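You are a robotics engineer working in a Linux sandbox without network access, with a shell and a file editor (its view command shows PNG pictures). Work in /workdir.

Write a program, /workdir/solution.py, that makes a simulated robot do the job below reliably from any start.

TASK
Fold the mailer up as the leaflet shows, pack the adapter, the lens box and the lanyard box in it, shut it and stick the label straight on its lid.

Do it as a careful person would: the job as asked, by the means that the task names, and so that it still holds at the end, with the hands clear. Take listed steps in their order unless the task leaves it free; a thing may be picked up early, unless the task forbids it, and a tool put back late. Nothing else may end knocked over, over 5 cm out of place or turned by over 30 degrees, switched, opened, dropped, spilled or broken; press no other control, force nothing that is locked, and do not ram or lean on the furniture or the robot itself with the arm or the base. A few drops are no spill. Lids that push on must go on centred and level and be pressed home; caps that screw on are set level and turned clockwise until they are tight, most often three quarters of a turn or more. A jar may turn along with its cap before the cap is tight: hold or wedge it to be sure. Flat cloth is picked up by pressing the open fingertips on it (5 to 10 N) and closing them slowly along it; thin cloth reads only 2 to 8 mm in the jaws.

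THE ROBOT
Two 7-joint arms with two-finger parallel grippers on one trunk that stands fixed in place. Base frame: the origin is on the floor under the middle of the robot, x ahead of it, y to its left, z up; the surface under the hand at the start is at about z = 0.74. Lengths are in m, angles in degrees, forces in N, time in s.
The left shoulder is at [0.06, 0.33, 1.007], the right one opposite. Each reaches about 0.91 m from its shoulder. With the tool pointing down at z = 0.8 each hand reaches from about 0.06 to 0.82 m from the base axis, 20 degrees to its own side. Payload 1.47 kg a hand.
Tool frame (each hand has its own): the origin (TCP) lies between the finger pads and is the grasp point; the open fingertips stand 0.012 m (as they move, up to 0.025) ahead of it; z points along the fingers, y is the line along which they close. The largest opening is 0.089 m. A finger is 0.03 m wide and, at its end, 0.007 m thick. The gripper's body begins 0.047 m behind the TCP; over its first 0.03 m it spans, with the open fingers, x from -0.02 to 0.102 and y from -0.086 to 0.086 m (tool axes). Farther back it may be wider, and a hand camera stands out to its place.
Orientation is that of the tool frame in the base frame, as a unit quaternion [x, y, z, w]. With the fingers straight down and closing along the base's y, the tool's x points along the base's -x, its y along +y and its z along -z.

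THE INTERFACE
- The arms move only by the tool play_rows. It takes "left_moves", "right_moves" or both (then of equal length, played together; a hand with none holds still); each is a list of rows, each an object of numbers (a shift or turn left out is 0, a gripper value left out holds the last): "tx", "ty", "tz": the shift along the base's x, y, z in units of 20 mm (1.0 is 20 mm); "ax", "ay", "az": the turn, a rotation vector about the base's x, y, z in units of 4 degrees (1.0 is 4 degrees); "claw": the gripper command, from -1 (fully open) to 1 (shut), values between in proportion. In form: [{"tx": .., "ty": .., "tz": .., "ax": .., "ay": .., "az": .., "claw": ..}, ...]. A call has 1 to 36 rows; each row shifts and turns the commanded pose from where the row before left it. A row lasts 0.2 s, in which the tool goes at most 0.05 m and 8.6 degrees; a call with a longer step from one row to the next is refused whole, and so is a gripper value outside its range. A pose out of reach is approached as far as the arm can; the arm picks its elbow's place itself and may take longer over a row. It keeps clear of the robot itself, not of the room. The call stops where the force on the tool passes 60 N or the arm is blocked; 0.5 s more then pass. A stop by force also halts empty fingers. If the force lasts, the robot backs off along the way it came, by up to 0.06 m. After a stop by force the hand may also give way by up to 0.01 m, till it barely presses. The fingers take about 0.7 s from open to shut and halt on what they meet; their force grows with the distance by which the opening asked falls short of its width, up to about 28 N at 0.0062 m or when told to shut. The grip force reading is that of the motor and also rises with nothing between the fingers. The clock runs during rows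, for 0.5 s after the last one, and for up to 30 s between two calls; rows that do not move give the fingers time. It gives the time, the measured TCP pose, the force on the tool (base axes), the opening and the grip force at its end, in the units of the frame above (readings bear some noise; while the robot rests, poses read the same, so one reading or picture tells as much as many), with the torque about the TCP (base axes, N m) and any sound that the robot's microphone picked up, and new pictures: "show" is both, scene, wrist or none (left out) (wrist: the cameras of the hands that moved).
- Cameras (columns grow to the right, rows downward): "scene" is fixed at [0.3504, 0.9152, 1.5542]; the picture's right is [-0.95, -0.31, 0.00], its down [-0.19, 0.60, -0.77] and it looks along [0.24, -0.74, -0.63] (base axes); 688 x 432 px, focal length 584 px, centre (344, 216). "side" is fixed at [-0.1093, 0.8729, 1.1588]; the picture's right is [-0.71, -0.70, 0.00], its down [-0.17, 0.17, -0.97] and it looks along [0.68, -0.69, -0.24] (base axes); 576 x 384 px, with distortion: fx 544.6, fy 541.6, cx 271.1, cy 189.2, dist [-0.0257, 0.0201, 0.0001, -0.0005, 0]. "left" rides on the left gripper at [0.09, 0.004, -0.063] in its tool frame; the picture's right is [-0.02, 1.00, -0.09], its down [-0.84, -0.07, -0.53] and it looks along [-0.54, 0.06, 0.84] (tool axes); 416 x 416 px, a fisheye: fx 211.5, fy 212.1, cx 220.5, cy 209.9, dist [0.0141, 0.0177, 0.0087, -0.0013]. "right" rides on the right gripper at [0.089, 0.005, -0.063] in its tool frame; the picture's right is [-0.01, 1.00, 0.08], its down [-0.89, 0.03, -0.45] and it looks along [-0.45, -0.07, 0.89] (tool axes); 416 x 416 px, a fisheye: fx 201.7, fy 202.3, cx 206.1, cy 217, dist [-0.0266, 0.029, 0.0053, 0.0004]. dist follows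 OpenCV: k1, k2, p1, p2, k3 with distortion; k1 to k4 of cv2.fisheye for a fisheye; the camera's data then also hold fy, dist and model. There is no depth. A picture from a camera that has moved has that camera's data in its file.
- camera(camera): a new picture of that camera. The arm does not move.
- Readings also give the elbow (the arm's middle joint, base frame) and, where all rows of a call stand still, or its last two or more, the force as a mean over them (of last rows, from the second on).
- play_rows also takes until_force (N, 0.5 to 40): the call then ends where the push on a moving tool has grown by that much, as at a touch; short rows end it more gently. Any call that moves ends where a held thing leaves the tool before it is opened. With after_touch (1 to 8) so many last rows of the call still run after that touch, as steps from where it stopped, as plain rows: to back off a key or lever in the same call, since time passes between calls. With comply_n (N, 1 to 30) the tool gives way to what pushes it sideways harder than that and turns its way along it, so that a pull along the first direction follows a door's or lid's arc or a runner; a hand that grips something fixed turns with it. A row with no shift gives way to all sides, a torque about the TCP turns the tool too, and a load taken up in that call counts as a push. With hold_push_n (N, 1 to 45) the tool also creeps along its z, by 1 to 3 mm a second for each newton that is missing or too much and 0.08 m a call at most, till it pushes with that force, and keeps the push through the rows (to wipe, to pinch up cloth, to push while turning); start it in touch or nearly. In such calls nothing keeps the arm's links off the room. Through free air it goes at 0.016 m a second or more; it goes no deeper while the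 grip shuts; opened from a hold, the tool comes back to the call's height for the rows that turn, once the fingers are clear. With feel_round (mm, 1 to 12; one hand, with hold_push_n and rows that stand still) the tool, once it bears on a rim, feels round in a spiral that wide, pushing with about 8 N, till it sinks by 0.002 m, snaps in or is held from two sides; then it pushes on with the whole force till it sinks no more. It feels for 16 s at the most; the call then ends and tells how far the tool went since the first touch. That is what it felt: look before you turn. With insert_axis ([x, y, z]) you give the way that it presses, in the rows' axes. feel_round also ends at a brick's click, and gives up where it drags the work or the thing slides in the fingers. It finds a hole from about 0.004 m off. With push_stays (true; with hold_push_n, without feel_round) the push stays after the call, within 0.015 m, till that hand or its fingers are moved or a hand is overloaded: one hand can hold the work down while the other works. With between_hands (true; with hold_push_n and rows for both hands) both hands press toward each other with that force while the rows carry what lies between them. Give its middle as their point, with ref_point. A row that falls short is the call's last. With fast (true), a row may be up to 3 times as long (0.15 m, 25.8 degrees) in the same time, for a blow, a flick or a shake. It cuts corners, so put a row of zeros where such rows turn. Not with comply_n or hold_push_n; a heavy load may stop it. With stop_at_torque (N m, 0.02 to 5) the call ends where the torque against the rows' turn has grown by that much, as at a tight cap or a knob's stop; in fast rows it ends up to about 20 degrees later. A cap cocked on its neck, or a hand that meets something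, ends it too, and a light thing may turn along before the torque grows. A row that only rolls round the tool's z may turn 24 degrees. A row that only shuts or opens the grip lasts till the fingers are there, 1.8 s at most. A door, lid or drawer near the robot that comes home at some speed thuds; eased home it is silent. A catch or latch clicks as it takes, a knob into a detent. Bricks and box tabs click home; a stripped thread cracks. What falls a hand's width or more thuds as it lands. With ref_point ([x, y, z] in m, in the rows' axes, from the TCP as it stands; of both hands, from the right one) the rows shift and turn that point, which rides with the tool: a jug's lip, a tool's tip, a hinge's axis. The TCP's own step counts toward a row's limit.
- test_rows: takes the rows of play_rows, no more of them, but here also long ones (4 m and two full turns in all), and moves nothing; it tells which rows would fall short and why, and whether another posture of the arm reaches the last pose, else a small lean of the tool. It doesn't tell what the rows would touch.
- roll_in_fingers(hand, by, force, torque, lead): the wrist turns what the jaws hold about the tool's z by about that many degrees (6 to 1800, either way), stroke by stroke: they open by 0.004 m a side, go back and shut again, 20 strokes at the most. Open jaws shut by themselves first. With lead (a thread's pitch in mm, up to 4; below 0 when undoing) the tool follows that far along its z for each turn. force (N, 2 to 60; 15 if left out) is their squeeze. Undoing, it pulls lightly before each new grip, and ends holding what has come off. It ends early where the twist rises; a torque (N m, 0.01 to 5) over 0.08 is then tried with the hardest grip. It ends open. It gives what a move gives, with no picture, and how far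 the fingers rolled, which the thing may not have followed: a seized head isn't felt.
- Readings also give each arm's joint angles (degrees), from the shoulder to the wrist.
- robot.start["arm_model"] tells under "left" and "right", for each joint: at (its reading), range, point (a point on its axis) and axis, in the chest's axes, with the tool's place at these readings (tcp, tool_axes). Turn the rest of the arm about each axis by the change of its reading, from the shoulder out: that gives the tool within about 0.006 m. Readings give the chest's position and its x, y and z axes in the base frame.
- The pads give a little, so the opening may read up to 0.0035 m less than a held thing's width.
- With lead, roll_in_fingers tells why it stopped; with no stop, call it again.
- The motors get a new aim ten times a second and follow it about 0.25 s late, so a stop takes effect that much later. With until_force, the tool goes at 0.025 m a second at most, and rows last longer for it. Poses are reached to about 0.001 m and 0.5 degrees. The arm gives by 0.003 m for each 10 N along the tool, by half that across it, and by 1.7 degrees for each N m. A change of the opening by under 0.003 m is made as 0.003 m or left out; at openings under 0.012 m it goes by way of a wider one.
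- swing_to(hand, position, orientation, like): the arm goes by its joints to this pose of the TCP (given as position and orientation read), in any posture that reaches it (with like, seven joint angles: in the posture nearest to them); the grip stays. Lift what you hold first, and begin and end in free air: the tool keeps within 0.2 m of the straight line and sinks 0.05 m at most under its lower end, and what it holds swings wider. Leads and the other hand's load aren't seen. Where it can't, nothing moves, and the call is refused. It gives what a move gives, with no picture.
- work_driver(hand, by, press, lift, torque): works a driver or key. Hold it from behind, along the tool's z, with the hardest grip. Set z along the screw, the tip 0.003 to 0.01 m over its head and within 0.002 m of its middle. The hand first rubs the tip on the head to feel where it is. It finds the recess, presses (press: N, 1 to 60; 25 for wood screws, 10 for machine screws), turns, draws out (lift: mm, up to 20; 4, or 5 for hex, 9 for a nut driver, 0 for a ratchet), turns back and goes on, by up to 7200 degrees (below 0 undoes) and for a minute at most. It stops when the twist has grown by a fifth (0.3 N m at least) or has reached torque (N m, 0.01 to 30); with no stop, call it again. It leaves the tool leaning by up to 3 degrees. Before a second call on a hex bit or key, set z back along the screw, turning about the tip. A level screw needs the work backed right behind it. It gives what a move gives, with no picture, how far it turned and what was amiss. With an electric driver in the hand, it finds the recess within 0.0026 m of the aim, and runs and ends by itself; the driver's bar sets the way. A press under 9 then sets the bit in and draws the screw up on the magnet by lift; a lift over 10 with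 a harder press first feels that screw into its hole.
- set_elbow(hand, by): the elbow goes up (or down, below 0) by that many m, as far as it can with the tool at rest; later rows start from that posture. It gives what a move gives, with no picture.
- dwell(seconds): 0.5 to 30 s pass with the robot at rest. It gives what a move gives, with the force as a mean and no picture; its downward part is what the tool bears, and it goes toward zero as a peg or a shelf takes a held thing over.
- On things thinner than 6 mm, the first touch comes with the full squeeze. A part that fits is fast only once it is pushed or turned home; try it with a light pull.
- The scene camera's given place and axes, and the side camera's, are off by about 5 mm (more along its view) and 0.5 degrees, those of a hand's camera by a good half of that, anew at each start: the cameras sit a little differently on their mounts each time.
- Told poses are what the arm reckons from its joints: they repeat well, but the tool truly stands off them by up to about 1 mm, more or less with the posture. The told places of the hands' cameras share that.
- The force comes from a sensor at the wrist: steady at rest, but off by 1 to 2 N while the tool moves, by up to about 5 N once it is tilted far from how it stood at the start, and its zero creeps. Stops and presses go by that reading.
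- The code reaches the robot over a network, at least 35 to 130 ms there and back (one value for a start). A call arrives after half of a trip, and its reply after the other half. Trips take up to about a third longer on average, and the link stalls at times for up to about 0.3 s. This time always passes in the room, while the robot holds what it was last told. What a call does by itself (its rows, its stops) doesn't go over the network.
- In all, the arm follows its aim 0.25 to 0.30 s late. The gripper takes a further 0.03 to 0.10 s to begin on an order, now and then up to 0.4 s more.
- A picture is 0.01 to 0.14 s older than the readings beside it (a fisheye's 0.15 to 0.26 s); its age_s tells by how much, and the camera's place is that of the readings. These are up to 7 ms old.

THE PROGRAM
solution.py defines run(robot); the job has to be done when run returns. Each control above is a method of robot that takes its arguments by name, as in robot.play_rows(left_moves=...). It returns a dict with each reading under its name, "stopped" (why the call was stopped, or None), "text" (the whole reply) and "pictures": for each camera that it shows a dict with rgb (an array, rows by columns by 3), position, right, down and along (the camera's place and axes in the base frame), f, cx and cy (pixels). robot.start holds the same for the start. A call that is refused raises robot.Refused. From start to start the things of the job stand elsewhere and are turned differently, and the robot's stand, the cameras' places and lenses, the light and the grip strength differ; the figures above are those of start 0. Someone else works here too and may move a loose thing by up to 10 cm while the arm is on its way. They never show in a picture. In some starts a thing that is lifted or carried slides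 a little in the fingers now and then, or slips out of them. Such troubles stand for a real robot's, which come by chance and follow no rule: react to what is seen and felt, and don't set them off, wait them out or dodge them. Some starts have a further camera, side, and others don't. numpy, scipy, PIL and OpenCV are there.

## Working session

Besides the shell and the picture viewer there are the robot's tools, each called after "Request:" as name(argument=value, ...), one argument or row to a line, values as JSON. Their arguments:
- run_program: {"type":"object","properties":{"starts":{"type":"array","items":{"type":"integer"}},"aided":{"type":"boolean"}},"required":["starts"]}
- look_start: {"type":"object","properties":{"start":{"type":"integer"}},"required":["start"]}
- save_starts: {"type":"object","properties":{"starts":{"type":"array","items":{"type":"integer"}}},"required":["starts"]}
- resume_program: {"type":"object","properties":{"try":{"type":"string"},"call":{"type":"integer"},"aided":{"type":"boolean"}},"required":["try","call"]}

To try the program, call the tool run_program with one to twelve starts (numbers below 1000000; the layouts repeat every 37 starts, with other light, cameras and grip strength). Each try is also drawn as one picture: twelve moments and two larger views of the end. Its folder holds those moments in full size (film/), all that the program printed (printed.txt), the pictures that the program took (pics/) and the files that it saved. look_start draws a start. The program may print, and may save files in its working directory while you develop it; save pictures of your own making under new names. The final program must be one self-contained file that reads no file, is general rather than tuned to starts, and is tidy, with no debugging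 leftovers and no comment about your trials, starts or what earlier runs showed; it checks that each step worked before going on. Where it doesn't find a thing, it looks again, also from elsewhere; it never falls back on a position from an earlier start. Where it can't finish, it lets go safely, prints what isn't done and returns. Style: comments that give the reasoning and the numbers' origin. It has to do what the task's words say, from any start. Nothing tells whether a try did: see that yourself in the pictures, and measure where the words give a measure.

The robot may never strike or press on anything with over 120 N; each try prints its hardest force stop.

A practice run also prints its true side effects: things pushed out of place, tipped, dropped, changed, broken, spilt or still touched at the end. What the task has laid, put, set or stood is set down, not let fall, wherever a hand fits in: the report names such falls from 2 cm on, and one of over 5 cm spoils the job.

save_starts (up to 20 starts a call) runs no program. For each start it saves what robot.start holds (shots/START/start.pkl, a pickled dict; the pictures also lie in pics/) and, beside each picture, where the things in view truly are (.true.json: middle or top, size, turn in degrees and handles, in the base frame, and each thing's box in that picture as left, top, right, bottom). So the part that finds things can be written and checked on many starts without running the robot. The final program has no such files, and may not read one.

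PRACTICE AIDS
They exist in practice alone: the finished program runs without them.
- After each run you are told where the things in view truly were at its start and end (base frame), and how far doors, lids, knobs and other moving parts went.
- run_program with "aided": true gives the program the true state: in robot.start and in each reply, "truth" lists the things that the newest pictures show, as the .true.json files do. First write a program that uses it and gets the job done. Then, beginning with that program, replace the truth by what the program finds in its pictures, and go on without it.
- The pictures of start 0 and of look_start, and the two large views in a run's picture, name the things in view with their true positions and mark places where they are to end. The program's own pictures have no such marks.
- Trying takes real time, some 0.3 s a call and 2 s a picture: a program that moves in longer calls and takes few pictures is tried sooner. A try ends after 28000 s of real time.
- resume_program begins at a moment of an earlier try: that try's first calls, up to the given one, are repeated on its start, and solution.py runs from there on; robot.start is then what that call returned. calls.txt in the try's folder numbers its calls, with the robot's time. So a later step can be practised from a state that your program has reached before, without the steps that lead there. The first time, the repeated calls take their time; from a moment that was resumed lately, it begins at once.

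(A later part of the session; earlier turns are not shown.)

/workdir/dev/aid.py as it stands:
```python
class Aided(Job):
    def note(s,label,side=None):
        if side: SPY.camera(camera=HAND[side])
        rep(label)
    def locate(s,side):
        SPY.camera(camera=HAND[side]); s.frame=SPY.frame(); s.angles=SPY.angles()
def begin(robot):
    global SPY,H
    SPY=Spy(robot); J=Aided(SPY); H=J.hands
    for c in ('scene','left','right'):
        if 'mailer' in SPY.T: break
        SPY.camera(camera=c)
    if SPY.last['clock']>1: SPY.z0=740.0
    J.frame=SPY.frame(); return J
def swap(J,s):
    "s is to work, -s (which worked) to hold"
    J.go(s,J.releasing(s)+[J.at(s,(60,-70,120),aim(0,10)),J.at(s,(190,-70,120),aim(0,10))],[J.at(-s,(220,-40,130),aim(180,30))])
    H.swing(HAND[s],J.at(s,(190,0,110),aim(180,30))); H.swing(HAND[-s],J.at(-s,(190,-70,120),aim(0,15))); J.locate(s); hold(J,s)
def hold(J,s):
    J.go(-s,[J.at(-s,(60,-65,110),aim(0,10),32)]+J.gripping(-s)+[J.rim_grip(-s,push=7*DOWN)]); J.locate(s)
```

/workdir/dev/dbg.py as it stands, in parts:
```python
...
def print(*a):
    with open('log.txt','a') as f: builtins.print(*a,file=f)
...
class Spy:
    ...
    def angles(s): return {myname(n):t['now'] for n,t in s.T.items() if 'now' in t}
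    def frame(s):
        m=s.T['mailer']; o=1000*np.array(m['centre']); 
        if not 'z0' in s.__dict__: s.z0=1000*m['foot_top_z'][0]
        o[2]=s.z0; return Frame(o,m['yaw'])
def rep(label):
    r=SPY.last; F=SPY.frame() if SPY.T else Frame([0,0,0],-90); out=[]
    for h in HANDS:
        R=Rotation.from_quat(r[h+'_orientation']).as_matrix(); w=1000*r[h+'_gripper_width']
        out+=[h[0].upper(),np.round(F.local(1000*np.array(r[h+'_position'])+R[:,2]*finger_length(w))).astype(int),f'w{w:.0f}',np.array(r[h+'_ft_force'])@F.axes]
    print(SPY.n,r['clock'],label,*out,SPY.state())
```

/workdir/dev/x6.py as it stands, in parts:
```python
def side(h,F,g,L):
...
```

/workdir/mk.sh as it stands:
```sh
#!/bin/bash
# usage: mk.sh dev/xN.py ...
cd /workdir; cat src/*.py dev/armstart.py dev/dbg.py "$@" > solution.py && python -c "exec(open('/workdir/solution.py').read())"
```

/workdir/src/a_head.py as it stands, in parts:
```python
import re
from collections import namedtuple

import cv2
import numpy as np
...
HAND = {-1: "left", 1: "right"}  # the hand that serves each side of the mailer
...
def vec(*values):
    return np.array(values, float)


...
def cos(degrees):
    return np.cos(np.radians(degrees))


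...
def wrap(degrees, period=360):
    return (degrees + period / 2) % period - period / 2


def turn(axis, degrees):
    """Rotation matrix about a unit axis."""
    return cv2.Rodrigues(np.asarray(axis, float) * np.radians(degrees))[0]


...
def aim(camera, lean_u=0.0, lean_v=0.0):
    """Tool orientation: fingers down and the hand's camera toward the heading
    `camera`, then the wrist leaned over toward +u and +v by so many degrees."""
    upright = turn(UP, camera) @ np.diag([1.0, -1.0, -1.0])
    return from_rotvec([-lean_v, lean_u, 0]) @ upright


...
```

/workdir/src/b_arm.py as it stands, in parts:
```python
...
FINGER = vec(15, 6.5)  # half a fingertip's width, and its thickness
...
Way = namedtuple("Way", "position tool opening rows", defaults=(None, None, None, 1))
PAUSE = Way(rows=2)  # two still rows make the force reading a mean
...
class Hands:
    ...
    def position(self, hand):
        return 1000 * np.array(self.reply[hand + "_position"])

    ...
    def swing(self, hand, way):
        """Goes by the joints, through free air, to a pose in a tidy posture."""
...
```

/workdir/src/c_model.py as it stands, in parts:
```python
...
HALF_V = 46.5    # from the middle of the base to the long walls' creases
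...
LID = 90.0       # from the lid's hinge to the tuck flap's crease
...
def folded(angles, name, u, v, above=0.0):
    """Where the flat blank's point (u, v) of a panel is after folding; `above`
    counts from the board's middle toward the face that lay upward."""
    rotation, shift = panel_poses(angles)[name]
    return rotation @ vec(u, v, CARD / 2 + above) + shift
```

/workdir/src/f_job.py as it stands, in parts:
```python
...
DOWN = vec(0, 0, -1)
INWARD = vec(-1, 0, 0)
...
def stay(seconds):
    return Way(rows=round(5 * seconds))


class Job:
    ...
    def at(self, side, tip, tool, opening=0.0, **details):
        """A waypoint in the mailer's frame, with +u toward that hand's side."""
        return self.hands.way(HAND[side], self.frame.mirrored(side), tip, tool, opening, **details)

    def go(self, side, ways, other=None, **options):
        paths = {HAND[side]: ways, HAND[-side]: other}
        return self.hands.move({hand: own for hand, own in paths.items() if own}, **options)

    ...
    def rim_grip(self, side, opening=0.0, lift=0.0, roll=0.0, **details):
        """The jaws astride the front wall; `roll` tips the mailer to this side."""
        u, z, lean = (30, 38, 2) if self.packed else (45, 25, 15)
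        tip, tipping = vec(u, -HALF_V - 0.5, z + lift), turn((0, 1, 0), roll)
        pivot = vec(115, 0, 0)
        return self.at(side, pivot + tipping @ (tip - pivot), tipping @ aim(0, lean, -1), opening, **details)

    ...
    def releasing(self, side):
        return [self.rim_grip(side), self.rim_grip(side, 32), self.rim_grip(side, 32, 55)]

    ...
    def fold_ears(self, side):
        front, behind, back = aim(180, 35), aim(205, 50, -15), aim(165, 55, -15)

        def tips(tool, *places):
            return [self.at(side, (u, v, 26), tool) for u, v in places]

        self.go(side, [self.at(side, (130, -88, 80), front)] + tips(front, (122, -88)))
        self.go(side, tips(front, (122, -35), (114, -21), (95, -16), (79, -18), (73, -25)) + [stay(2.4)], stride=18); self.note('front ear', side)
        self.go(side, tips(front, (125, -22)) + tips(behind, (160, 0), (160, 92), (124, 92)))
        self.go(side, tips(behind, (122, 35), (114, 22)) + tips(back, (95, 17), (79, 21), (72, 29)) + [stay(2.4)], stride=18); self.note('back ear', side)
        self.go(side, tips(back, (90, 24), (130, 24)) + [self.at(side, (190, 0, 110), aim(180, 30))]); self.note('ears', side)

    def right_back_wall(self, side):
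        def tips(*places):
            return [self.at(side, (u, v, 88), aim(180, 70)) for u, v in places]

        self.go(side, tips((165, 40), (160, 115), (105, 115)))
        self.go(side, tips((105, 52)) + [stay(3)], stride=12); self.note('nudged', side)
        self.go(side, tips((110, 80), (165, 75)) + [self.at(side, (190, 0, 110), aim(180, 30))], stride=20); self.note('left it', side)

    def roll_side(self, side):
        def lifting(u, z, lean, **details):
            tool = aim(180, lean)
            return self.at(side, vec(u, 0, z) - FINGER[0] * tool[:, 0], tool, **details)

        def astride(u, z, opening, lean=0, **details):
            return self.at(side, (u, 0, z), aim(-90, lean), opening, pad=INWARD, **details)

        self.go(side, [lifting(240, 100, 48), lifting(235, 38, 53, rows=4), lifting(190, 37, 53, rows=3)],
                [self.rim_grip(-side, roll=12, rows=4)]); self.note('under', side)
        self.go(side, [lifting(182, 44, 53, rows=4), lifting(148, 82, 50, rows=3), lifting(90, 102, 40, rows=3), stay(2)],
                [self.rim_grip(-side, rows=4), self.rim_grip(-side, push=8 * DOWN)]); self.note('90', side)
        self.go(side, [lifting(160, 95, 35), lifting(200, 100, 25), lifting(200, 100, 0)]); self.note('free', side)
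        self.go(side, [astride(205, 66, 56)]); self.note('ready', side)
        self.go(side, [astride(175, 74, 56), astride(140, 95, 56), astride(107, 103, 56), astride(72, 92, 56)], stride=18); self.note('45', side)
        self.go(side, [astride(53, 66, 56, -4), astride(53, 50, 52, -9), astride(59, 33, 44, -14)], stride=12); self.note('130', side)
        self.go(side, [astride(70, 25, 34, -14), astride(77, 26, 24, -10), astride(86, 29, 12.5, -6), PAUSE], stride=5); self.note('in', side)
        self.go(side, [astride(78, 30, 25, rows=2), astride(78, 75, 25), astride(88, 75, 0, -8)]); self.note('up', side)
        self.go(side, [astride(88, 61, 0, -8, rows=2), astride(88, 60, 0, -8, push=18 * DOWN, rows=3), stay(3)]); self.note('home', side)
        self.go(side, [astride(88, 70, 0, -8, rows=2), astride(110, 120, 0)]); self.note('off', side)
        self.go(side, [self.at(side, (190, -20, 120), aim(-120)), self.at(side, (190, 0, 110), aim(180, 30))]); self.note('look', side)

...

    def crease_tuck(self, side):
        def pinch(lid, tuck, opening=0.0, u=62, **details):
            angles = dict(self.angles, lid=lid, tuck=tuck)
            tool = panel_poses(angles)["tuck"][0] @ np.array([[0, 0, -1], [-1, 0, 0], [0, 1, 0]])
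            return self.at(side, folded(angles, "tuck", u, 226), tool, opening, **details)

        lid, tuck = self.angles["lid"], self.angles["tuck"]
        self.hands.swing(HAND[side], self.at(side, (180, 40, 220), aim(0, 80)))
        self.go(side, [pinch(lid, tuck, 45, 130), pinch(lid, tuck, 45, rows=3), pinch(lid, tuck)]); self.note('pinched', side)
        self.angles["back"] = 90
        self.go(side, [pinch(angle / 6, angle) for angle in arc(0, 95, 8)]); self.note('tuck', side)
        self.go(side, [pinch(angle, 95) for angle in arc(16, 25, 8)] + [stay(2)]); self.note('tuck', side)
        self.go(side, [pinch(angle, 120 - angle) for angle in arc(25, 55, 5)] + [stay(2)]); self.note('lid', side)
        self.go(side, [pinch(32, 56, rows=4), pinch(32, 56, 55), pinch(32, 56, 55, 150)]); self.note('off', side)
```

```bash
cd /workdir
python - <<'E'
import re
s=open('src/f_job.py').read()
a=s.index("    def right_back_wall"); b=s.index("    def roll_side")
s=s[:a]+'''    def behind_wing(self, side, *places):
        return [self.at(side, (u, v, 84), aim(180, 60)) for u, v in places]

'''+s[b:]
a=s.index("    def roll_side"); b=s.index("    def crease_tuck")
s=s[:a]+'''    def astride(self, side, u, z, opening, lean=0, **details):
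        return self.at(side, (u, 0, z), aim(-90, lean), opening, pad=INWARD, **details)

    def roll_side(self, side):
        def lifting(u, z, lean, **details):
            tool = aim(180, lean)
            return self.at(side, vec(u, 0, z) - FINGER[0] * tool[:, 0], tool, **details)

        astride = partial(self.astride, side)
        self.go(side, [lifting(240, 100, 48), lifting(235, 38, 53, rows=4), lifting(190, 37, 53, rows=3)],
                [self.rim_grip(-side, roll=12, rows=4)]); self.note('under', side)
        self.go(side, [lifting(182, 44, 53, rows=4), lifting(148, 82, 50, rows=3), lifting(90, 102, 40, rows=3), stay(2)],
                [self.rim_grip(-side, rows=4), self.rim_grip(-side, push=8 * DOWN)]); self.note('90', side)
        self.go(side, [lifting(160, 95, 35), lifting(200, 100, 25), lifting(200, 100, 0), astride(205, 66, 56)])
        self.go(side, [astride(175, 74, 56), astride(140, 95, 56), astride(107, 103, 56), astride(72, 92, 56)], stride=18)
        self.go(side, [astride(53, 66, 56, -4), astride(53, 50, 52, -9), astride(59, 33, 44, -14)], stride=12); self.note('130', side)
        self.go(side, [astride(70, 25, 34, -14), astride(77, 26, 24, -10), astride(85, 29, 14, -6), PAUSE], stride=5); self.note('in', side)

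    def seat_tab(self, side):
        astride = partial(self.astride, side)
        self.go(side, [astride(87, 29, 8, -4), astride(87, 25, 8, -4, push=25 * DOWN, rows=4), PAUSE]); self.note('seat', side)
        self.go(side, [astride(87, 26, 8, -4, rows=2), astride(78, 26, 25, rows=2), astride(78, 75, 25), astride(88, 75, 0, -8)]); self.note('up', side)
        self.go(side, [astride(88, 61, 0, -8, rows=2), astride(88, 60, 0, -8, push=18 * DOWN, rows=3), stay(2)]); self.note('home', side)
        self.go(side, [astride(88, 70, 0, -8, rows=2), astride(110, 120, 0)]); self.note('off', side)
        self.go(side, [self.at(side, (190, -20, 120), aim(-120)), self.at(side, (190, 0, 110), aim(180, 30))]); self.note('look', side)

    def fold_wing(self, side):
        start, rest = folded(self.angles, "lid", 82.3, 140)[1], 50

        def jaws(u, v, z=80, lean=60, opening=45, **details):
            return self.at(side, (u, v, z), aim(180, lean), opening, pad=vec(0, -1, 0), **details)

        self.go(side, [jaws(185, rest, 100, 50), jaws(165, start + 32, 84), jaws(120, start + 32)]); self.note('behind', side)
        self.go(side, [jaws(120, 26)], stride=12); self.note('30', side)
        self.go(side, [jaws(113, 14)], stride=12); self.note('60', side)
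        self.go(side, [jaws(98, rest - 34, 90, 65)], stride=12); self.note('90', side)
        self.go(side, [jaws(76, rest - 28, 101, 70, 40)], stride=12); self.note('120', side)
        self.go(side, [jaws(58, rest - 22, 106, 75, 28), jaws(50, rest - 14, 106, 75, 16)], stride=12); self.note('swept', side)
        self.go(side, [stay(3)]); self.note('held', side)
        self.go(side, [jaws(58, rest - 30, 106, 75, 40), jaws(90, rest - 32, 106, 70), jaws(190, rest - 40, 110, 50)], stride=25); self.note('wing', side)

'''+s[b:]
s=s.replace('self.angles["lid"], self.angles["tuck"]','self.angles.get("lid", 0), self.angles.get("tuck", 0)')
open('src/f_job.py','w').write(s)
s=open('src/a_head.py').read()
s=s.replace("from collections import namedtuple\n","from collections import namedtuple\nfrom functools import partial\n")
open('src/a_head.py','w').write(s)
E
cat > dev/x9.py <<'E'
def run(robot):
    J=begin(robot); J.locate(-1); hold(J,-1)
    J.fold_ears(-1); J.roll_side(-1)
    J.go(1,J.releasing(1)+[J.at(1,(190,-70,120),aim(0,10))]); H.swing('right',J.at(1,(210,0,110),aim(180,30))); J.locate(1)
    J.go(1,J.behind_wing(1,(170,40),(165,115),(108,115))); J.go(1,J.behind_wing(1,(108,50))+[PAUSE],stride=12); J.note('nudged',1)
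    J.seat_tab(-1)
    J.go(1,J.behind_wing(1,(112,80),(165,75))+[J.at(1,(190,0,110),aim(180,30))]); H.swing('left',J.at(-1,(190,-70,120),aim(0,15))); J.locate(1); hold(J,1)
    J.fold_ears(1); J.roll_side(1); J.seat_tab(1)
    J.go(-1,J.releasing(-1)); J.packed=[1]; hold(J,1)
    J.fold_wing(1)
E
./mk.sh dev/aid.py dev/x9.py
cat > lg.sh <<'E'
#!/bin/bash
cd /workdir; for d in $(ls -d runs/*|tail -${1:-1}); do echo "== $d"; cat $d/log.txt | sed 's/ [LR][FB]E=\(89\|90\)//g; s/ [LR][A-Z][A-Z]=1\b//g; s/ [LR]OW=90//g; s/\[ */[/g; s/  */ /g; s/; the commanded pose is now.*//' | cut -c1-250; done; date
E
```

```text
(no output)
```

Request:
resume_program(
  try="021_start0",
  call=40,
  aided=true,
)

```text
start 0: the program ran to its end; ended at 201 s after 89 calls; force stops 0; side effects: wo box on the floor; picture: runs/025_start0/film.png
truly, at the start (base frame, m): mailer middle [0.585, -0.047, 0.741], turned -89.0 degrees; adapter middle [0.747, 0.438, 0.756], turned 23.0 degrees; mailer inside top [0.589, -0.047, 0.743], turned -89.0 degrees; lens box middle [0.664, 0.383, 0.754], turned 123.0 degrees; lanyard box middle [0.58, 0.317, 0.752], turned 15.0 degrees; label middle [0.601, -0.356, 0.815], turned -122.0 degrees; mailer front wall middle [0.509, -0.048, 0.741], turned to 0.0 degrees (shut 90.0, open 0.0); mailer right outer wall middle [0.586, -0.169, 0.741], turned to -0.0 degrees (shut 90.0, open 0.0); mailer right front ear middle [0.512, -0.158, 0.741], turned to -0.0 degrees (shut 90.0, open 0.0); mailer back wall middle [0.66, -0.045, 0.741], turned to -0.0 degrees (shut 90.0, open 0.0); mailer right wall top middle [0.587, -0.201, 0.741], turned to -0.0 degrees (shut 90.0, open 0.0); mailer right back ear middle [0.66, -0.155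, 0.741], turned to 0.0 degrees (shut 90.0, open 0.0); mailer right inner wall middle [0.587, -0.233, 0.741], turned to -0.0 degrees (shut 90.0, open 0.0); mailer left front ear middle [0.509, 0.062, 0.741], turned to -0.0 degrees (shut 90.0, open 0.0); mailer left outer wall middle [0.583, 0.076, 0.741], turned to -0.0 degrees (shut 90.0, open 0.0); mailer lid middle [0.734, -0.044, 0.741], turned to -0.0 degrees (shut 90.0, open 0.0)
truly, at the end (base frame, m): mailer middle [0.111, 0.37, 0.066], turned 15.0 degrees; adapter middle [0.747, 0.438, 0.756], turned 23.0 degrees; mailer inside top [0.111, 0.367, 0.069], turned 15.0 degrees; lens box middle [0.664, 0.383, 0.754], turned 123.0 degrees; lanyard box middle [0.58, 0.317, 0.752], turned 15.0 degrees; label middle [0.601, -0.356, 0.815], turned -122.0 degrees; picking tray middle [0.68, 0.379, 0.745], turned 121.0 degrees
truly, parts that move: mailer front wall turns from 90 (shut) to 0 (open) degrees: 0 at the start, 0 to 89.2 on the way, 86.4 at the end; mailer right outer wall turns from 90 (shut) to 0 (open) degrees: -0 at the start, -0.7 to 7.7 on the way, -0.7 at the end; mailer right front ear turns from 90 (shut) to 0 (open) degrees: -0 at the start, -19.6 to -0 on the way, -19.6 at the end; mailer back wall turns from 90 (shut) to 0 (open) degrees: -0 at the start, -0 to 90.4 on the way, 90.1 at the end; mailer right wall top turns from 90 (shut) to 0 (open) degrees: -0 at the start, -0.3 to 2.4 on the way, 0.9 at the end; mailer right back ear turns from 90 (shut) to 0 (open) degrees: 0 at the start, -14.8 to 0 on the way, -14.5 at the end; mailer right inner wall turns from 90 (shut) to 0 (open) degrees: -0 at the start, -0 to 1.3 on the way, 1.3 at the end; mailer left front ear turns from 90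 (shut) to 0 (open) degrees: -0 at the start, -19.6 to 150.6 on the way, 89.5 at the end
```

```bash
cd /workdir && ./lg.sh | grep -v ' under '
```

```text
== runs/025_start0
6 80.9 front ear L [-75 -25 26] w0 [-0.7 0.7 -0.7] R [43 -47 25] w3 [0.4 -0.8 7.5] M[0.505, -0.028, 0.741] y-92.0 t0 B=82 F=89 LBE=-11 LFE=151 RFE=-20
9 89.6 back ear L [-75 26 26] w0 [-0.7 -0.7 0.3] R [43 -47 25] w3 [0.7 -0.4 6.4] M[0.506, -0.029, 0.741] y-93.0 t0 B=73 F=89 LBE=136 LFE=84 RFE=-20
11 92.2 ears L [-191 -1 110] w0 [-0. 0.2 0.2] R [42 -48 25] w3 [-1.2 0.2 5. ] M[0.506, -0.028, 0.741] y-92.0 t0 B=73 F=89 RBE=-11 RFE=-20
15 100.3 90 L [-104 -1 94] w0 [-0.7 -0.2 0.3] R [43 -48 25] w3 [0.6 -0.5 7.9] M[0.506, -0.029, 0.741] y-92.0 t0 B=73 F=89 LBE=88 LIW=5 LOW=87 LWT=6 RFE=-20
19 109.1 130 L [-83 0 40] w44 [0.9 0.2 1.6] R [42 -48 24] w3 [-0.4 -0.9 7.4] M[0.506, -0.03, 0.741] y-92.0 t0 B=72 F=89 LIW=51 LWT=85 RFE=-20
21 111.4 in L [-92 0 30] w13 [3. 0. -1.2] R [43 -47 24] w3 [-1.6 -0.6 6.6] M[0.505, -0.028, 0.741] y-92.0 t0 B=72 F=89 LIW=106 LWT=74 RFE=-20
27 123.7 nudged L [-91 1 32] w16 [-1. -1.9 1. ] R [100 78 84] w0 [1.8 1.1 -0.4] M[0.492, -0.025, 0.742] y-100.0 t1 B=74 F=88 LIW=106 LWT=75 RBE=-9 RLW=10
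29 125.7 seat L [-90 2 27] w13 [-2.3 -1.4 25.8] R [101 74 84] w0 [0.8 1.8 -2.1] M[0.494, -0.026, 0.741] y-99.0 t0 B=75 F=88 LIW=110 LWT=70 RBE=-9 RLW=16
31 127.8 up L [-83 7 76] w11 [-1.3 -2.2 1.2] R [111 64 84] w0 [1.3 1.6 -1.6] M[0.496, -0.022, 0.77] y-94.0 t13 B=90 F=86 LIW=110 LWT=70 RBE=-9 RLW=14
33 131.5 home L [-86 7 57] w12 [-2.9 -0.1 10.4] R [107 65 84] w0 [0.2 0.6 0. ] M[0.496, -0.024, 0.757] y-95.0 t9 B=90 F=86 LIW=110 LWT=70 RBE=-11 RLW=8
35 132.9 off L [-83 6 119] w12 [-2.2 -0.9 -2.8] R [137 60 85] w0 [2.3 0. 2.7] M[0.499, 0.003, 0.817] y-93.0 t11 LIW=111 LWT=64 RBE=-14 RLW=3
37 136.1 look L [-90 22 110] w9 [-0.2 -0. -0.6] R [-41 -275 84] w0 [-0.4 -0.2 -0.2] M[0.602, 0.137, 0.825] y-2.0 t39 B=90 F=86 LIW=110 LWT=70 lid=-1
 [41] play_rows: ['heard: thud']
 [43] play_rows: ['right hand out of reach, approached as far as the arm can: row 11 (row 11: the arm would meet the other arm; short by 0.02 m and 4.0 degrees)']
 [44] play_rows: ['right hand out of reach, approached as far as the arm can: row 1 (row 1: the arm would meet the other arm; short by 0.018 m and 0.0 degrees)']
45 151.5 front ear L [237 -223 22] w0 [2.3 3.6 -1.4] R [155 -257 89] w0 [-2.9 -3.8 1.5] M[0.111, 0.37, 0.066] y15.0 t111 
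 [46] play_rows: ['right hand out of reach, approached as far as the arm can: row 1 (row 1: the arm would meet the other arm; short by 0.026 m and 0.0 degrees)']
48 157.8 back ear L [236 -224 22] w0 [-0.4 0.2 0.2] R [100 -327 88] w0 [-0. -0.4 0.1] M[0.111, 0.37, 0.066] y15.0 t111 
50 159.6 ears L [236 -224 22] w0 [-0.3 0.4 0.2] R [222 -355 176] w0 [-0.1 -0.1 0.1] M[0.111, 0.37, 0.066] y15.0 t111 
 [51] STOP stopped in row 2 (left hand): the arm was blocked (arm near the other arm)
 [51] play_rows: ['left hand out of reach, approached as far as the arm can: row 2 (row 2: the arm would meet the other arm; short by 0.012 m and 6.0 degrees)', 'right hand out of reach, approached as far as the arm can: row 2 (row 2: the arm would m
 [53] play_rows: ['left hand out of reach, approached as far as the arm can: row 1 (row 1: the arm would meet the other arm; short by 0.008 m and 4.0 degrees)', 'right hand out of reach, approached as far as the arm can: row 1 (row 1: the arm would m
54 162.7 90 L [225 -215 23] w0 [-0.3 0.1 0.2] R [227 -340 169] w0 [-0.3 -0.1 -0.1] M[0.111, 0.37, 0.066] y15.0 t111 
 [55] play_rows: ['right hand out of reach, approached as far as the arm can: row 1 (row 1: the arm would meet the other arm; short by 0.035 m and 2.0 degrees)']
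58 168.1 130 L [225 -215 23] w0 [-0.2 0.3 0.1] R [75 -341 143] w44 [-0.1 -0.1 -0.1] M[0.111, 0.37, 0.066] y15.0 t111 
60 170.4 in L [225 -215 23] w0 [-0.2 0.1 0.2] R [86 -340 135] w14 [-0.3 0.1 0.1] M[0.111, 0.37, 0.066] y15.0 t111 
62 172.4 seat L [225 -215 23] w0 [-0.4 0.2 0.2] R [81 -348 110] w7 [-0.3 0.2 0.2] M[0.111, 0.37, 0.066] y15.0 t111 
64 175.0 up L [225 -215 23] w0 [-0.3 0.2 0.3] R [82 -340 181] w0 [-0. 0.2 -0.2] M[0.111, 0.37, 0.066] y15.0 t111 
66 178.7 home L [225 -215 23] w0 [-0.2 0.1 0.2] R [80 -344 149] w0 [-0.3 0.4 0.4] M[0.111, 0.37, 0.066] y15.0 t111 
68 180.2 off L [225 -215 23] w0 [-0.4 0.1 0.3] R [105 -340 227] w0 [-0.3 0.4 0. ] M[0.111, 0.37, 0.066] y15.0 t111 
 [69] play_rows: ['right hand out of reach, approached as far as the arm can: row 6 (row 6: the arm would meet the other arm; short by 0.002 m and 5.0 degrees)']
70 182.0 look L [225 -215 23] w0 [-0.3 0.2 0.1] R [185 -354 224] w0 [-0.3 0.2 0. ] M[0.111, 0.37, 0.066] y15.0 t111 
 [74] play_rows: ['right hand out of reach, approached as far as the arm can: row 3 (row 3: the arm is stretched; short by 0.005 m and 1.0 degrees)']
75 189.5 behind L [239 -215 39] w0 [-0.2 0.1 0.3] R [179 -285 213] w45 [-0.2 0.1 -0.7] M[0.111, 0.37, 0.066] y15.0 t111 
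77 191.3 30 L [239 -215 39] w0 [-0.1 0. 0.2] R [178 -339 213] w45 [-0.1 0.2 0.1] M[0.111, 0.37, 0.066] y15.0 t111 
79 192.3 60 L [239 -215 39] w0 [-0.1 0.1 0. ] R [171 -351 214] w45 [-0.1 0.1 0.1] M[0.111, 0.37, 0.066] y15.0 t111 
81 193.4 90 L [239 -215 39] w0 [-0.1 0.1 0.2] R [156 -349 223] w46 [0.1 -0.2 -0.4] M[0.111, 0.37, 0.066] y15.0 t111 
83 194.4 120 L [239 -215 39] w0 [-0.1 0.2 0.2] R [134 -346 234] w40 [-0.1 -0.1 -0.2] M[0.111, 0.37, 0.066] y15.0 t111 
85 195.7 swept L [239 -215 39] w0 [-0.2 0.1 0.2] R [107 -343 238] w16 [0.1 -0. -0.2] M[0.111, 0.37, 0.066] y15.0 t111 
87 199.3 held L [239 -215 39] w0 [-0.3 0.3 0.3] R [107 -343 237] w16 [-0. 0.2 -0.1] M[0.111, 0.37, 0.066] y15.0 t111 
 [88] play_rows: ['right hand out of reach, approached as far as the arm can: row 7 (row 7: the arm is stretched; short by 0.022 m and 4.0 degrees)']
89 201.3 wing L [239 -215 39] w0 [-0.3 0.1 0.4] R [226 -354 243] w45 [-0.1 0.1 -0.1] M[0.111, 0.37, 0.066] y15.0 t111 
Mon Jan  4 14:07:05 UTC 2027
```

```bash
cd /workdir
python - <<'E'
import re
s=open('src/f_job.py').read()
a=s.index("    def behind_wing"); b=s.index("    def fold_wing")
s=s[:a]+'''    def lid_grip(self, side, u=70, v=HALF_V, opening=0.0, **details):
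        return self.at(side, (u, v, 120 + (u - 70) / 4), aim(0, 55), opening, **details)

    def raise_side(self, side):
        def lifting(u, z, lean, **details):
            tool = aim(180, lean)
            return self.at(side, vec(u, -10, z) - FINGER[0] * tool[:, 0], tool, **details)

        self.go(side, [lifting(240, 100, 48), lifting(235, 38, 53, rows=4), lifting(190, 37, 53, rows=3)],
                [self.rim_grip(-side, roll=12, rows=4)]); self.note('under', side)
        self.go(side, [lifting(182, 44, 53, rows=4), lifting(148, 82, 50, rows=3), lifting(90, 102, 40, rows=3), stay(2)],
                [self.rim_grip(-side, rows=4), self.rim_grip(-side, push=8 * DOWN)]); self.note('90', side)
        self.go(side, [lifting(160, 95, 35), lifting(200, 100, 25)])

    def roll_side(self, side):
        def astride(u, z, opening, lean=0, **details):
            return self.at(side, (u, -6, z), aim(-90, lean) @ turn((0, 1, 0), -8), opening, pad=INWARD, **details)

        self.go(side, [self.at(side, (215, -15, 100), aim(180)), astride(205, 66, 56)])
        self.go(side, [astride(175, 74, 56), astride(140, 95, 56), astride(107, 103, 56), astride(72, 92, 56)], stride=18); self.note('45', side)
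        self.go(side, [astride(53, 66, 56, -4), astride(53, 50, 52, -9), astride(59, 33, 44, -14)], stride=12); self.note('130', side)
        self.go(side, [astride(70, 25, 34, -14), astride(77, 26, 24, -10), astride(85, 29, 14, -6), PAUSE], stride=5); self.note('in', side)
        self.go(side, [astride(86, 20, 13, -7, rows=3), PAUSE]); self.note('seat', side)
        self.go(side, [astride(76, 22, 30, rows=2), astride(76, 75, 30), astride(88, 75, 0, -8)]); self.note('up', side)
        self.go(side, [astride(88, 63, 0, -8, rows=2), astride(88, 62, 0, -8, push=18 * DOWN, rows=3), stay(2)]); self.note('home', side)
        self.go(side, [astride(88, 72, 0, -8, rows=2), astride(110, 120, 0)]); self.note('off', side)
        self.go(side, [self.at(side, (190, -20, 120), aim(-120)), self.at(side, (190, 0, 110), aim(180, 30))]); self.note('look', side)

'''+s[b:]
s=s.replace("tips(back, (95, 17), (79, 21), (72, 29))","tips(back, (95, 15), (79, 19 + give), (72, 26 + give))").replace("tips(back, (90, 24), (130, 24))","tips(back, (90, 22), (130, 22))")
s=s.replace("        front, behind, back = aim","        give = 40 * cos(self.angles[\"back\"])\n        front, behind, back = aim")
open('src/f_job.py','w').write(s)
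s=open('dev/aid.py').read()
s=s.replace("        rep(label)\n","        rep(label)\n        F=SPY.frame()\n        if s.guard and (np.linalg.norm(F.origin-s.frame.origin)>s.guard or abs(wrap(F.yaw-s.frame.yaw))>s.guard/2): raise SystemExit\n").replace("class Aided(Job):\n","class Aided(Job):\n    guard=14\n")
open('dev/aid.py','w').write(s)
E
cat > dev/x9.py <<'E'
def run(robot):
    J=begin(robot); J.locate(-1); hold(J,-1)
    J.fold_ears(-1); J.raise_side(-1)
    J.go(1,J.releasing(1)+[J.at(1,(150,-50,120),aim(0,30)),J.lid_grip(1,185,0,70),J.lid_grip(1,175,72,70),J.lid_grip(1,70,72,70,rows=4),J.lid_grip(1,opening=20,rows=4),J.lid_grip(1),J.lid_grip(1,push=8*DOWN,rows=2)]); J.note('lid held',-1); J.locate(-1)
    J.roll_side(-1)
    J.go(1,[J.lid_grip(1),J.lid_grip(1,opening=50),J.lid_grip(1,200,opening=50),J.at(1,(220,-20,140),aim(0,30))])
    H.swing('right',J.at(1,(190,0,110),aim(180,30))); H.swing('left',J.at(-1,(190,-70,120),aim(0,15))); J.locate(1); hold(J,1)
    J.fold_ears(1); J.raise_side(1); J.locate(1); J.roll_side(1)
    J.go(-1,J.releasing(-1)); J.packed=[1]; hold(J,1)
    J.fold_wing(1)
E
./mk.sh dev/aid.py dev/x9.py; python -c "
exec(open('/workdir/dev/geom.py').read()); print(10*aim(-90,0)@turn((0,1,0),-8))"
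```

```text
[[  0.  -10.   -0. ]
 [ -9.9  -0.    1.4]
 [ -1.4   0.   -9.9]]
```

Request:
resume_program(
  try="021_start0",
  call=40,
  aided=true,
)

```text
start 0: the program ran to its end; ended at 219 s after 93 calls; force stops 0; side effects: wo box front is still touched; picture: runs/026_start0/film.png
truly, at the start (base frame, m): mailer middle [0.585, -0.047, 0.741], turned -89.0 degrees; adapter middle [0.747, 0.438, 0.756], turned 23.0 degrees; mailer inside top [0.589, -0.047, 0.743], turned -89.0 degrees; lens box middle [0.664, 0.383, 0.754], turned 123.0 degrees; lanyard box middle [0.58, 0.317, 0.752], turned 15.0 degrees; label middle [0.601, -0.356, 0.815], turned -122.0 degrees; mailer front wall middle [0.509, -0.048, 0.741], turned to 0.0 degrees (shut 90.0, open 0.0); mailer right outer wall middle [0.586, -0.169, 0.741], turned to -0.0 degrees (shut 90.0, open 0.0); mailer right front ear middle [0.512, -0.158, 0.741], turned to -0.0 degrees (shut 90.0, open 0.0); mailer back wall middle [0.66, -0.045, 0.741], turned to -0.0 degrees (shut 90.0, open 0.0); mailer right wall top middle [0.587, -0.201, 0.741], turned to -0.0 degrees (shut 90.0, open 0.0); mailer right back ear middle [0.66, -0.155, 0.741], turned to 0.0 degrees (shut 90.0, open 0.0); mailer right inner wall middle [0.587, -0.233, 0.741], turned to -0.0 degrees (shut 90.0, open 0.0); mailer left front ear middle [0.509, 0.062, 0.741], turned to -0.0 degrees (shut 90.0, open 0.0); mailer left outer wall middle [0.583, 0.076, 0.741], turned to -0.0 degrees (shut 90.0, open 0.0); mailer lid middle [0.734, -0.044, 0.741], turned to -0.0 degrees (shut 90.0, open 0.0)
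truly, at the end (base frame, m): mailer middle [0.499, -0.034, 0.741], turned -92.0 degrees; adapter middle [0.747, 0.438, 0.756], turned 23.0 degrees; mailer inside top [0.503, -0.034, 0.743], turned -92.0 degrees; lens box middle [0.664, 0.383, 0.754], turned 123.0 degrees; lanyard box middle [0.58, 0.317, 0.752], turned 15.0 degrees; label middle [0.602, -0.355, 0.815], turned -122.0 degrees; mailer front wall middle [0.452, -0.032, 0.77], turned to 88.9 degrees (shut 90.0, open 0.0); mailer left front ear middle [0.475, 0.059, 0.769], turned to 84.4 degrees (shut 90.0, open 0.0); mailer left inner wall middle [0.502, 0.073, 0.803], turned to 57.4 degrees (shut 90.0, open 0.0); mailer left outer wall middle [0.502, 0.079, 0.763], turned to 47.3 degrees (shut 90.0, open 0.0); mailer left back ear middle [0.543, 0.059, 0.775], turned to 77.3 degrees (shut 90.0, open 0.0); mailer left wall top middle [0.503, 0.099, 0.787], turned to 48.5 degrees (shut 90.0, open 0.0); mailer back wall middle [0.558, -0.036, 0.767], turned to 62.8 degrees (shut 90.0, open 0.0); mailer right front ear middle [0.469, -0.123, 0.769], turned to 89.4 degrees (shut 90.0, open 0.0); mailer right wall top middle [0.496, -0.124, 0.799], turned to 87.2 degrees (shut 90.0, open 0.0); mailer right inner wall middle [0.496, -0.12, 0.771], turned to 92.1 degrees (shut 90.0, open 0.0)
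truly, parts that move: mailer front wall turns from 90 (shut) to 0 (open) degrees: 0 at the start, 0 to 91.3 on the way, 88.9 at the end; mailer right outer wall turns from 90 (shut) to 0 (open) degrees: -0 at the start, -0 to 90.5 on the way, 89.5 at the end; mailer right front ear turns from 90 (shut) to 0 (open) degrees: -0 at the start, -19.6 to 150.9 on the way, 89.4 at the end; mailer back wall turns from 90 (shut) to 0 (open) degrees: -0 at the start, -0 to 84.9 on the way, 62.8 at the end; mailer right wall top turns from 90 (shut) to 0 (open) degrees: -0 at the start, -0.3 to 87.3 on the way, 87.2 at the end; mailer right back ear turns from 90 (shut) to 0 (open) degrees: 0 at the start, -11.1 to 141.8 on the way, 89.2 at the end; mailer right inner wall turns from 90 (shut) to 0 (open) degrees: -0 at the start, -0 to 106.1 on the way, 92.1 at the end; mailer left front ear turns from 90 (shut) to 0 (open) degrees: -0 at the start, -19.6 to 150.6 on the way, 84.4 at the end
```

```bash
cd /workdir && ./lg.sh | grep -v ' under '
```

```text
== runs/026_start0
6 80.9 front ear L [-75 -25 26] w0 [-0.7 0.7 -0.7] R [43 -47 25] w3 [0.4 -0.8 7.5] M[0.505, -0.028, 0.741] y-92.0 t0 B=82 F=89 LBE=-11 LFE=151 RFE=-20
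9 89.8 back ear L [-73 29 26] w0 [-1.1 -0.8 0.1] R [43 -48 25] w3 [0.4 -0.6 6.2] M[0.506, -0.028, 0.741] y-92.0 t0 B=72 F=89 LBE=139 LFE=84 RFE=-20
11 92.4 ears L [-190 0 110] w0 [-0.2 -0.1 0. ] R [43 -47 25] w3 [-0.4 -0.5 6.1] M[0.505, -0.027, 0.741] y-92.0 t0 B=72 F=89 LFE=84 RBE=-11 RFE=-20
15 100.6 90 L [-104 -11 94] w0 [-0.5 -0.2 0.4] R [43 -48 25] w3 [2.4 -2.4 11. ] M[0.506, -0.029, 0.741] y-92.0 t0 B=72 F=89 LBE=88 LIW=5 LOW=87 LWT=5 RFE=-20
18 108.8 lid held L [-221 -5 95] w0 [0. -0.1 0.1] R [62 52 121] w3 [1.6 -1. 9. ] M[0.5, -0.035, 0.741] y-92.0 t0 B=85 LOW=41 lid=5 RBE=-9
22 115.1 45 L [-99 -4 92] w56 [-1.4 0.1 1.4] R [63 51 120] w3 [1.9 -1. 8.5] M[0.5, -0.035, 0.741] y-91.0 t0 LIW=13 LWT=30 lid=6 RBE=-9
24 117.1 130 L [-79 -5 40] w44 [0.4 0. 3. ] R [62 52 120] w3 [1.1 -0.7 8.8] M[0.5, -0.035, 0.741] y-92.0 t0 B=85 F=85 LIW=38 LWT=96 lid=5
26 119.4 in L [-90 -5 32] w16 [0.9 1.6 4.8] R [62 52 120] w3 [1.2 -0.7 8.9] M[0.5, -0.035, 0.741] y-92.0 t0 B=85 F=85 LIW=100 LWT=73 lid=5
28 121.0 seat L [-89 -4 29] w16 [-1.5 -3. 15.6] R [62 52 120] w3 [1.2 -0.5 8.2] M[0.5, -0.035, 0.741] y-92.0 t0 B=85 F=85 LBE=91 LFE=91 LIW=101 LWT=71 lid=5
30 124.1 up L [-86 -7 76] w0 [-0.1 -0.2 0.1] R [63 51 120] w3 [0.4 -0.6 8.9] M[0.501, -0.034, 0.741] y-92.0 t0 LBE=82 LFE=84 LIW=58 LOW=51 LWT=50 lid=6 RBE=-9
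32 127.8 home L [-85 -7 63] w0 [1.2 0.1 18.6] R [63 51 120] w3 [0.6 -0.7 8.3] M[0.501, -0.034, 0.741] y-92.0 t0 F=85 LBE=84 LFE=85 LIW=74 LOW=52 LWT=46 lid=5
34 129.4 off L [-108 -7 120] w0 [-0.1 -0.2 0.1] R [63 51 120] w3 [0.5 -1. 9.2] M[0.501, -0.034, 0.741] y-92.0 t0 LBE=82 LFE=84 LIW=58 LOW=50 LWT=48 lid=5 RBE=-9
36 132.4 look L [-188 -1 110] w0 [0. -0.3 0. ] R [63 51 120] w3 [0.2 -0.6 8.4] M[0.501, -0.034, 0.741] y-92.0 t0 B=85 LIW=58 LOW=49 LWT=48 lid=5 RBE=-9
45 153.7 front ear L [-44 -48 24] w3 [-0.8 -1.2 7.1] R [74 -25 26] w0 [1.1 1. -0.7] M[0.498, -0.038, 0.741] y-92.0 t0 F=89 LBE=79 LFE=84 LIW=58 LOW=48 LWT=48 RBE=-9 RFE=151
48 163.5 back ear L [-43 -47 24] w3 [0.3 -0.4 6.3] R [72 30 27] w0 [1.1 -1.2 -0.3] M[0.498, -0.038, 0.741] y-92.0 t0 F=89 LFE=84 LIW=58 LOW=47 LWT=48 RBE=142 RFE=86
50 165.4 ears L [-43 -47 24] w3 [0.5 -0.4 5.9] R [191 1 110] w0 [0. -0.4 0.2] M[0.498, -0.038, 0.741] y-92.0 t0 B=73 F=89 LBE=78 LFE=84 LIW=58 LOW=47 LWT=48
54 172.9 90 L [-43 -48 24] w3 [-0.8 -1.1 8. ] R [104 -11 94] w0 [0.5 -0.3 0.2] M[0.499, -0.036, 0.741] y-92.0 t0 F=89 LFE=84 LIW=57 LOW=47 LWT=48 RIW=5 ROW=88 RWT=5
59 180.7 45 L [-44 -48 24] w3 [0.4 -0.2 6.7] R [100 -7 92] w56 [1.7 -0.5 0.8] M[0.499, -0.037, 0.741] y-92.0 t0 F=88 LFE=84 LIW=57 LOW=47 RIW=13 RWT=28
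61 182.8 130 L [-43 -47 24] w3 [0.2 -0.3 6.1] R [82 -7 40] w44 [-0.5 -0.2 2.6] M[0.498, -0.036, 0.741] y-92.0 t0 F=89 LFE=84 LIW=57 LOW=47 LWT=48 RIW=56 RWT=82
 [62] STOP stopped in row 8 (right hand): the held thing left the tool
64 186.2 in L [-43 -47 24] w3 [2.4 -0.9 6.8] R [92 -6 30] w13 [-1. -1. -0.3] M[0.498, -0.037, 0.741] y-92.0 t0 F=89 LFE=84 LIW=57 LOW=47 LWT=48 RIW=106 RWT=73
66 187.8 seat L [-44 -48 24] w3 [1.1 -0.7 6.6] R [92 -6 22] w14 [-1.1 0.2 2.9] M[0.498, -0.037, 0.741] y-92.0 t0 F=89 LFE=84 LIW=57 LOW=47 LWT=48 RIW=104 RWT=77
68 190.1 up L [-43 -47 24] w3 [1.8 -0.2 6. ] R [89 -6 75] w0 [-0.2 -0.3 0.2] M[0.498, -0.036, 0.741] y-92.0 t0 F=89 LFE=84 LIW=57 LOW=47 RIW=103 RWT=76
 [69] play_rows: ['heard: click']
70 193.7 home L [-44 -48 23] w3 [1.6 0.4 5.4] R [89 -6 62] w0 [-0.7 -1.6 18.8] M[0.498, -0.036, 0.741] y-92.0 t0 F=89 LFE=84 LIW=57 LOW=47 RIW=92 RWT=87
72 195.4 off L [-44 -48 23] w3 [0.5 -0.5 6.4] R [111 -6 120] w0 [-0.6 -0.2 0.6] M[0.498, -0.036, 0.741] y-92.0 t0 B=72 F=89 LBE=77 LFE=84 LIW=57 LOW=47 LWT=48 RWT=87
74 198.5 look L [-44 -48 23] w3 [0.4 -0.6 7.8] R [191 0 111] w0 [0.2 -0.2 0.1] M[0.498, -0.036, 0.741] y-92.0 t0 B=72 F=89 LBE=77 LFE=84 LIW=57 LOW=47 LWT=48 RWT=87
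79 206.2 behind L [-29 -48 38] w3 [-1.9 -0.9 7.4] R [121 129 80] w45 [0.2 -0.6 -0.2] M[0.499, -0.035, 0.741] y-92.0 t0 B=72 F=89 LBE=77 LFE=84 LIW=57 LOW=47 LWT=48
81 208.3 30 L [-28 -47 37] w3 [-1.4 -1. 7.6] R [121 48 80] w45 [0.3 -0.4 -0.1] M[0.498, -0.035, 0.743] y-92.0 t2 F=91 LBE=77 LFE=86 LIW=57 LOW=47 RIW=92 RLW=13 RWT=87
83 209.3 60 L [-28 -47 37] w3 [-1.1 -1.4 8.2] R [115 37 80] w45 [1.6 0.6 0. ] M[0.498, -0.035, 0.743] y-92.0 t2 F=91 LFE=86 LIW=57 LOW=47 RIW=92 RLW=25 RWT=87
85 210.4 90 L [-29 -48 37] w3 [-2.2 -2.3 8.4] R [103 35 89] w45 [3.8 0.8 -2. ] M[0.5, -0.034, 0.744] y-91.0 t4 F=91 LFE=87 LIW=57 LOW=47 RIW=92 RLW=38 RWT=87
87 211.4 120 L [-29 -48 38] w3 [-2.9 -0.2 7.6] R [83 35 100] w40 [4.7 -1.3 -2.4] M[0.502, -0.033, 0.745] y-90.0 t4 F=91 LFE=87 LIW=57 LOW=47 RIW=92 RLW=103 RWT=87
89 212.7 swept L [-29 -47 37] w3 [-2.1 1.3 6.5] R [55 40 106] w16 [1.5 -1.4 -0.4] M[0.5, -0.033, 0.742] y-91.0 t1 F=89 LFE=85 LIW=57 LOW=47 lid=-2 RIW=92 RLW=141 RWT=87
91 217.1 held L [-29 -47 38] w3 [-1.8 0.2 7. ] R [53 42 105] w16 [1.6 -1.3 0.6] M[0.499, -0.033, 0.741] y-91.0 t0 F=89 LFE=84 LIW=57 LOW=47 lid=-2 RIW=92 RLW=143 RWT=87
93 219.2 wing L [-29 -48 37] w3 [-2.5 -0.5 8.1] R [191 31 110] w45 [0.2 -0.6 -0.3] M[0.499, -0.034, 0.741] y-92.0 t0 B=63 F=89 LBE=77 LFE=84 LIW=57 LOW=47 LWT=48 RIW=92 RWT=87
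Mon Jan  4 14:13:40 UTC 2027
```

```bash
cd /workdir
python - <<'E'
s=open('src/f_job.py').read()
s=s.replace("astride(59, 33, 44, -14)]","astride(57, 30, 46, -14)]")
s=s.replace("[astride(70, 25, 34, -14), astride(77, 26, 24, -10), astride(85, 29, 14, -6), PAUSE]","[astride(69, 21, 34, -14), astride(79, 22, 19, -9), astride(87.5, 26, 6, -2), PAUSE]")
s=s.replace("        self.go(side, [astride(86, 20, 13, -7, rows=3), PAUSE]); self.note('seat', side)\n","        self.go(side, [astride(87.5, 19, 6, -2, rows=3), PAUSE]); self.note('seat', side)\n")
open('src/f_job.py','w').write(s)
E
cat >> dev/aid.py <<'E'
def let_go(J,s,opening,back):
    h=HAND[s]; t=H.tool(h); p=H.position(h)
    J.go(s,[Way(p,t,rows=2),Way(opening=opening),Way(p-back*t[:,2])])
E
cat > dev/x9.py <<'E'
def run(robot):
    J=begin(robot); J.locate(-1)
    J.roll_side(-1)
    let_go(J,1,50,100); J.go(1,[J.at(1,(220,-20,140),aim(0,30))])
    H.swing('right',J.at(1,(190,0,110),aim(180,30))); H.swing('left',J.at(-1,(190,-70,120),aim(0,15))); J.locate(1); hold(J,1)
    assert SPY.angles()['left top']>80
    J.fold_ears(1); J.raise_side(1); J.locate(1); J.roll_side(1)
    J.go(-1,J.releasing(-1)); J.packed=[1]; hold(J,1)
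    J.fold_wing(1)
E
./mk.sh dev/aid.py dev/x9.py; sed -n 56,60p runs/026_start0/calls.txt
```

```text
56 102.8 s play_rows
57 108.8 s play_rows
58 108.9 s camera
59 108.9 s camera
60 112.5 s play_rows
```

Request:
resume_program(
  try="026_start0",
  call=57,
  aided=true,
)

```text
start 0: the program ran to its end; ended at 217 s after 75 calls; force stops 0; side effects: wo box front is still touched; picture: runs/027_start0/film.png
truly, at the start (base frame, m): mailer middle [0.585, -0.047, 0.741], turned -89.0 degrees; adapter middle [0.747, 0.438, 0.756], turned 23.0 degrees; mailer inside top [0.589, -0.047, 0.743], turned -89.0 degrees; lens box middle [0.664, 0.383, 0.754], turned 123.0 degrees; lanyard box middle [0.58, 0.317, 0.752], turned 15.0 degrees; label middle [0.601, -0.356, 0.815], turned -122.0 degrees; mailer front wall middle [0.509, -0.048, 0.741], turned to 0.0 degrees (shut 90.0, open 0.0); mailer right outer wall middle [0.586, -0.169, 0.741], turned to -0.0 degrees (shut 90.0, open 0.0); mailer right front ear middle [0.512, -0.158, 0.741], turned to -0.0 degrees (shut 90.0, open 0.0); mailer back wall middle [0.66, -0.045, 0.741], turned to -0.0 degrees (shut 90.0, open 0.0); mailer right wall top middle [0.587, -0.201, 0.741], turned to -0.0 degrees (shut 90.0, open 0.0); mailer right back ear middle [0.66, -0.155, 0.741], turned to 0.0 degrees (shut 90.0, open 0.0); mailer right inner wall middle [0.587, -0.233, 0.741], turned to -0.0 degrees (shut 90.0, open 0.0); mailer left front ear middle [0.509, 0.062, 0.741], turned to -0.0 degrees (shut 90.0, open 0.0); mailer left outer wall middle [0.583, 0.076, 0.741], turned to -0.0 degrees (shut 90.0, open 0.0); mailer lid middle [0.734, -0.044, 0.741], turned to -0.0 degrees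 (shut 90.0, open 0.0)
truly, at the end (base frame, m): mailer middle [0.501, -0.033, 0.742], turned -92.0 degrees; adapter middle [0.747, 0.438, 0.756], turned 23.0 degrees; mailer inside top [0.505, -0.033, 0.743], turned -92.0 degrees; lens box middle [0.664, 0.383, 0.754], turned 123.0 degrees; lanyard box middle [0.58, 0.317, 0.752], turned 15.0 degrees; label middle [0.602, -0.355, 0.815], turned -123.0 degrees; mailer front wall middle [0.454, -0.031, 0.77], turned to 89.6 degrees (shut 90.0, open 0.0); mailer left front ear middle [0.477, 0.058, 0.769], turned to 89.4 degrees (shut 90.0, open 0.0); mailer left wall top middle [0.504, 0.057, 0.799], turned to 94.3 degrees (shut 90.0, open 0.0); mailer left inner wall middle [0.504, 0.053, 0.771], turned to 85.0 degrees (shut 90.0, open 0.0); mailer left outer wall middle [0.504, 0.06, 0.771], turned to 89.5 degrees (shut 90.0, open 0.0); mailer left back ear middle [0.531, 0.056, 0.77], turned to 89.4 degrees (shut 90.0, open 0.0); mailer back wall middle [0.547, -0.035, 0.771], turned to 89.3 degrees (shut 90.0, open 0.0); mailer lid middle [0.549, -0.035, 0.845], turned to -1.5 degrees (shut 90.0, open 0.0); mailer right front ear middle [0.471, -0.122, 0.769], turned to 89.4 degrees (shut 90.0, open 0.0); mailer right wall top middle [0.497, -0.123, 0.799], turned to 94.9 degrees (shut 90.0, open 0.0)
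truly, parts that move: mailer front wall turns from 90 (shut) to 0 (open) degrees: 0 at the start, 0 to 91.3 on the way, 89.6 at the end; mailer right outer wall turns from 90 (shut) to 0 (open) degrees: -0 at the start, -0 to 90.4 on the way, 89.5 at the end; mailer right front ear turns from 90 (shut) to 0 (open) degrees: -0 at the start, -19.6 to 150.9 on the way, 89.4 at the end; mailer back wall turns from 90 (shut) to 0 (open) degrees: -0 at the start, -0 to 89.8 on the way, 89.3 at the end; mailer right wall top turns from 90 (shut) to 0 (open) degrees: -0 at the start, -0.3 to 99.2 on the way, 94.9 at the end; mailer right back ear turns from 90 (shut) to 0 (open) degrees: 0 at the start, -11.1 to 153.3 on the way, 89.4 at the end; mailer right inner wall turns from 90 (shut) to 0 (open) degrees: -0 at the start, -0 to 108.8 on the way, 84.4 at the end; mailer left front ear turns from 90 (shut) to 0 (open) degrees: -0 at the start, -19.6 to 150.6 on the way, 89.4 at the end
```

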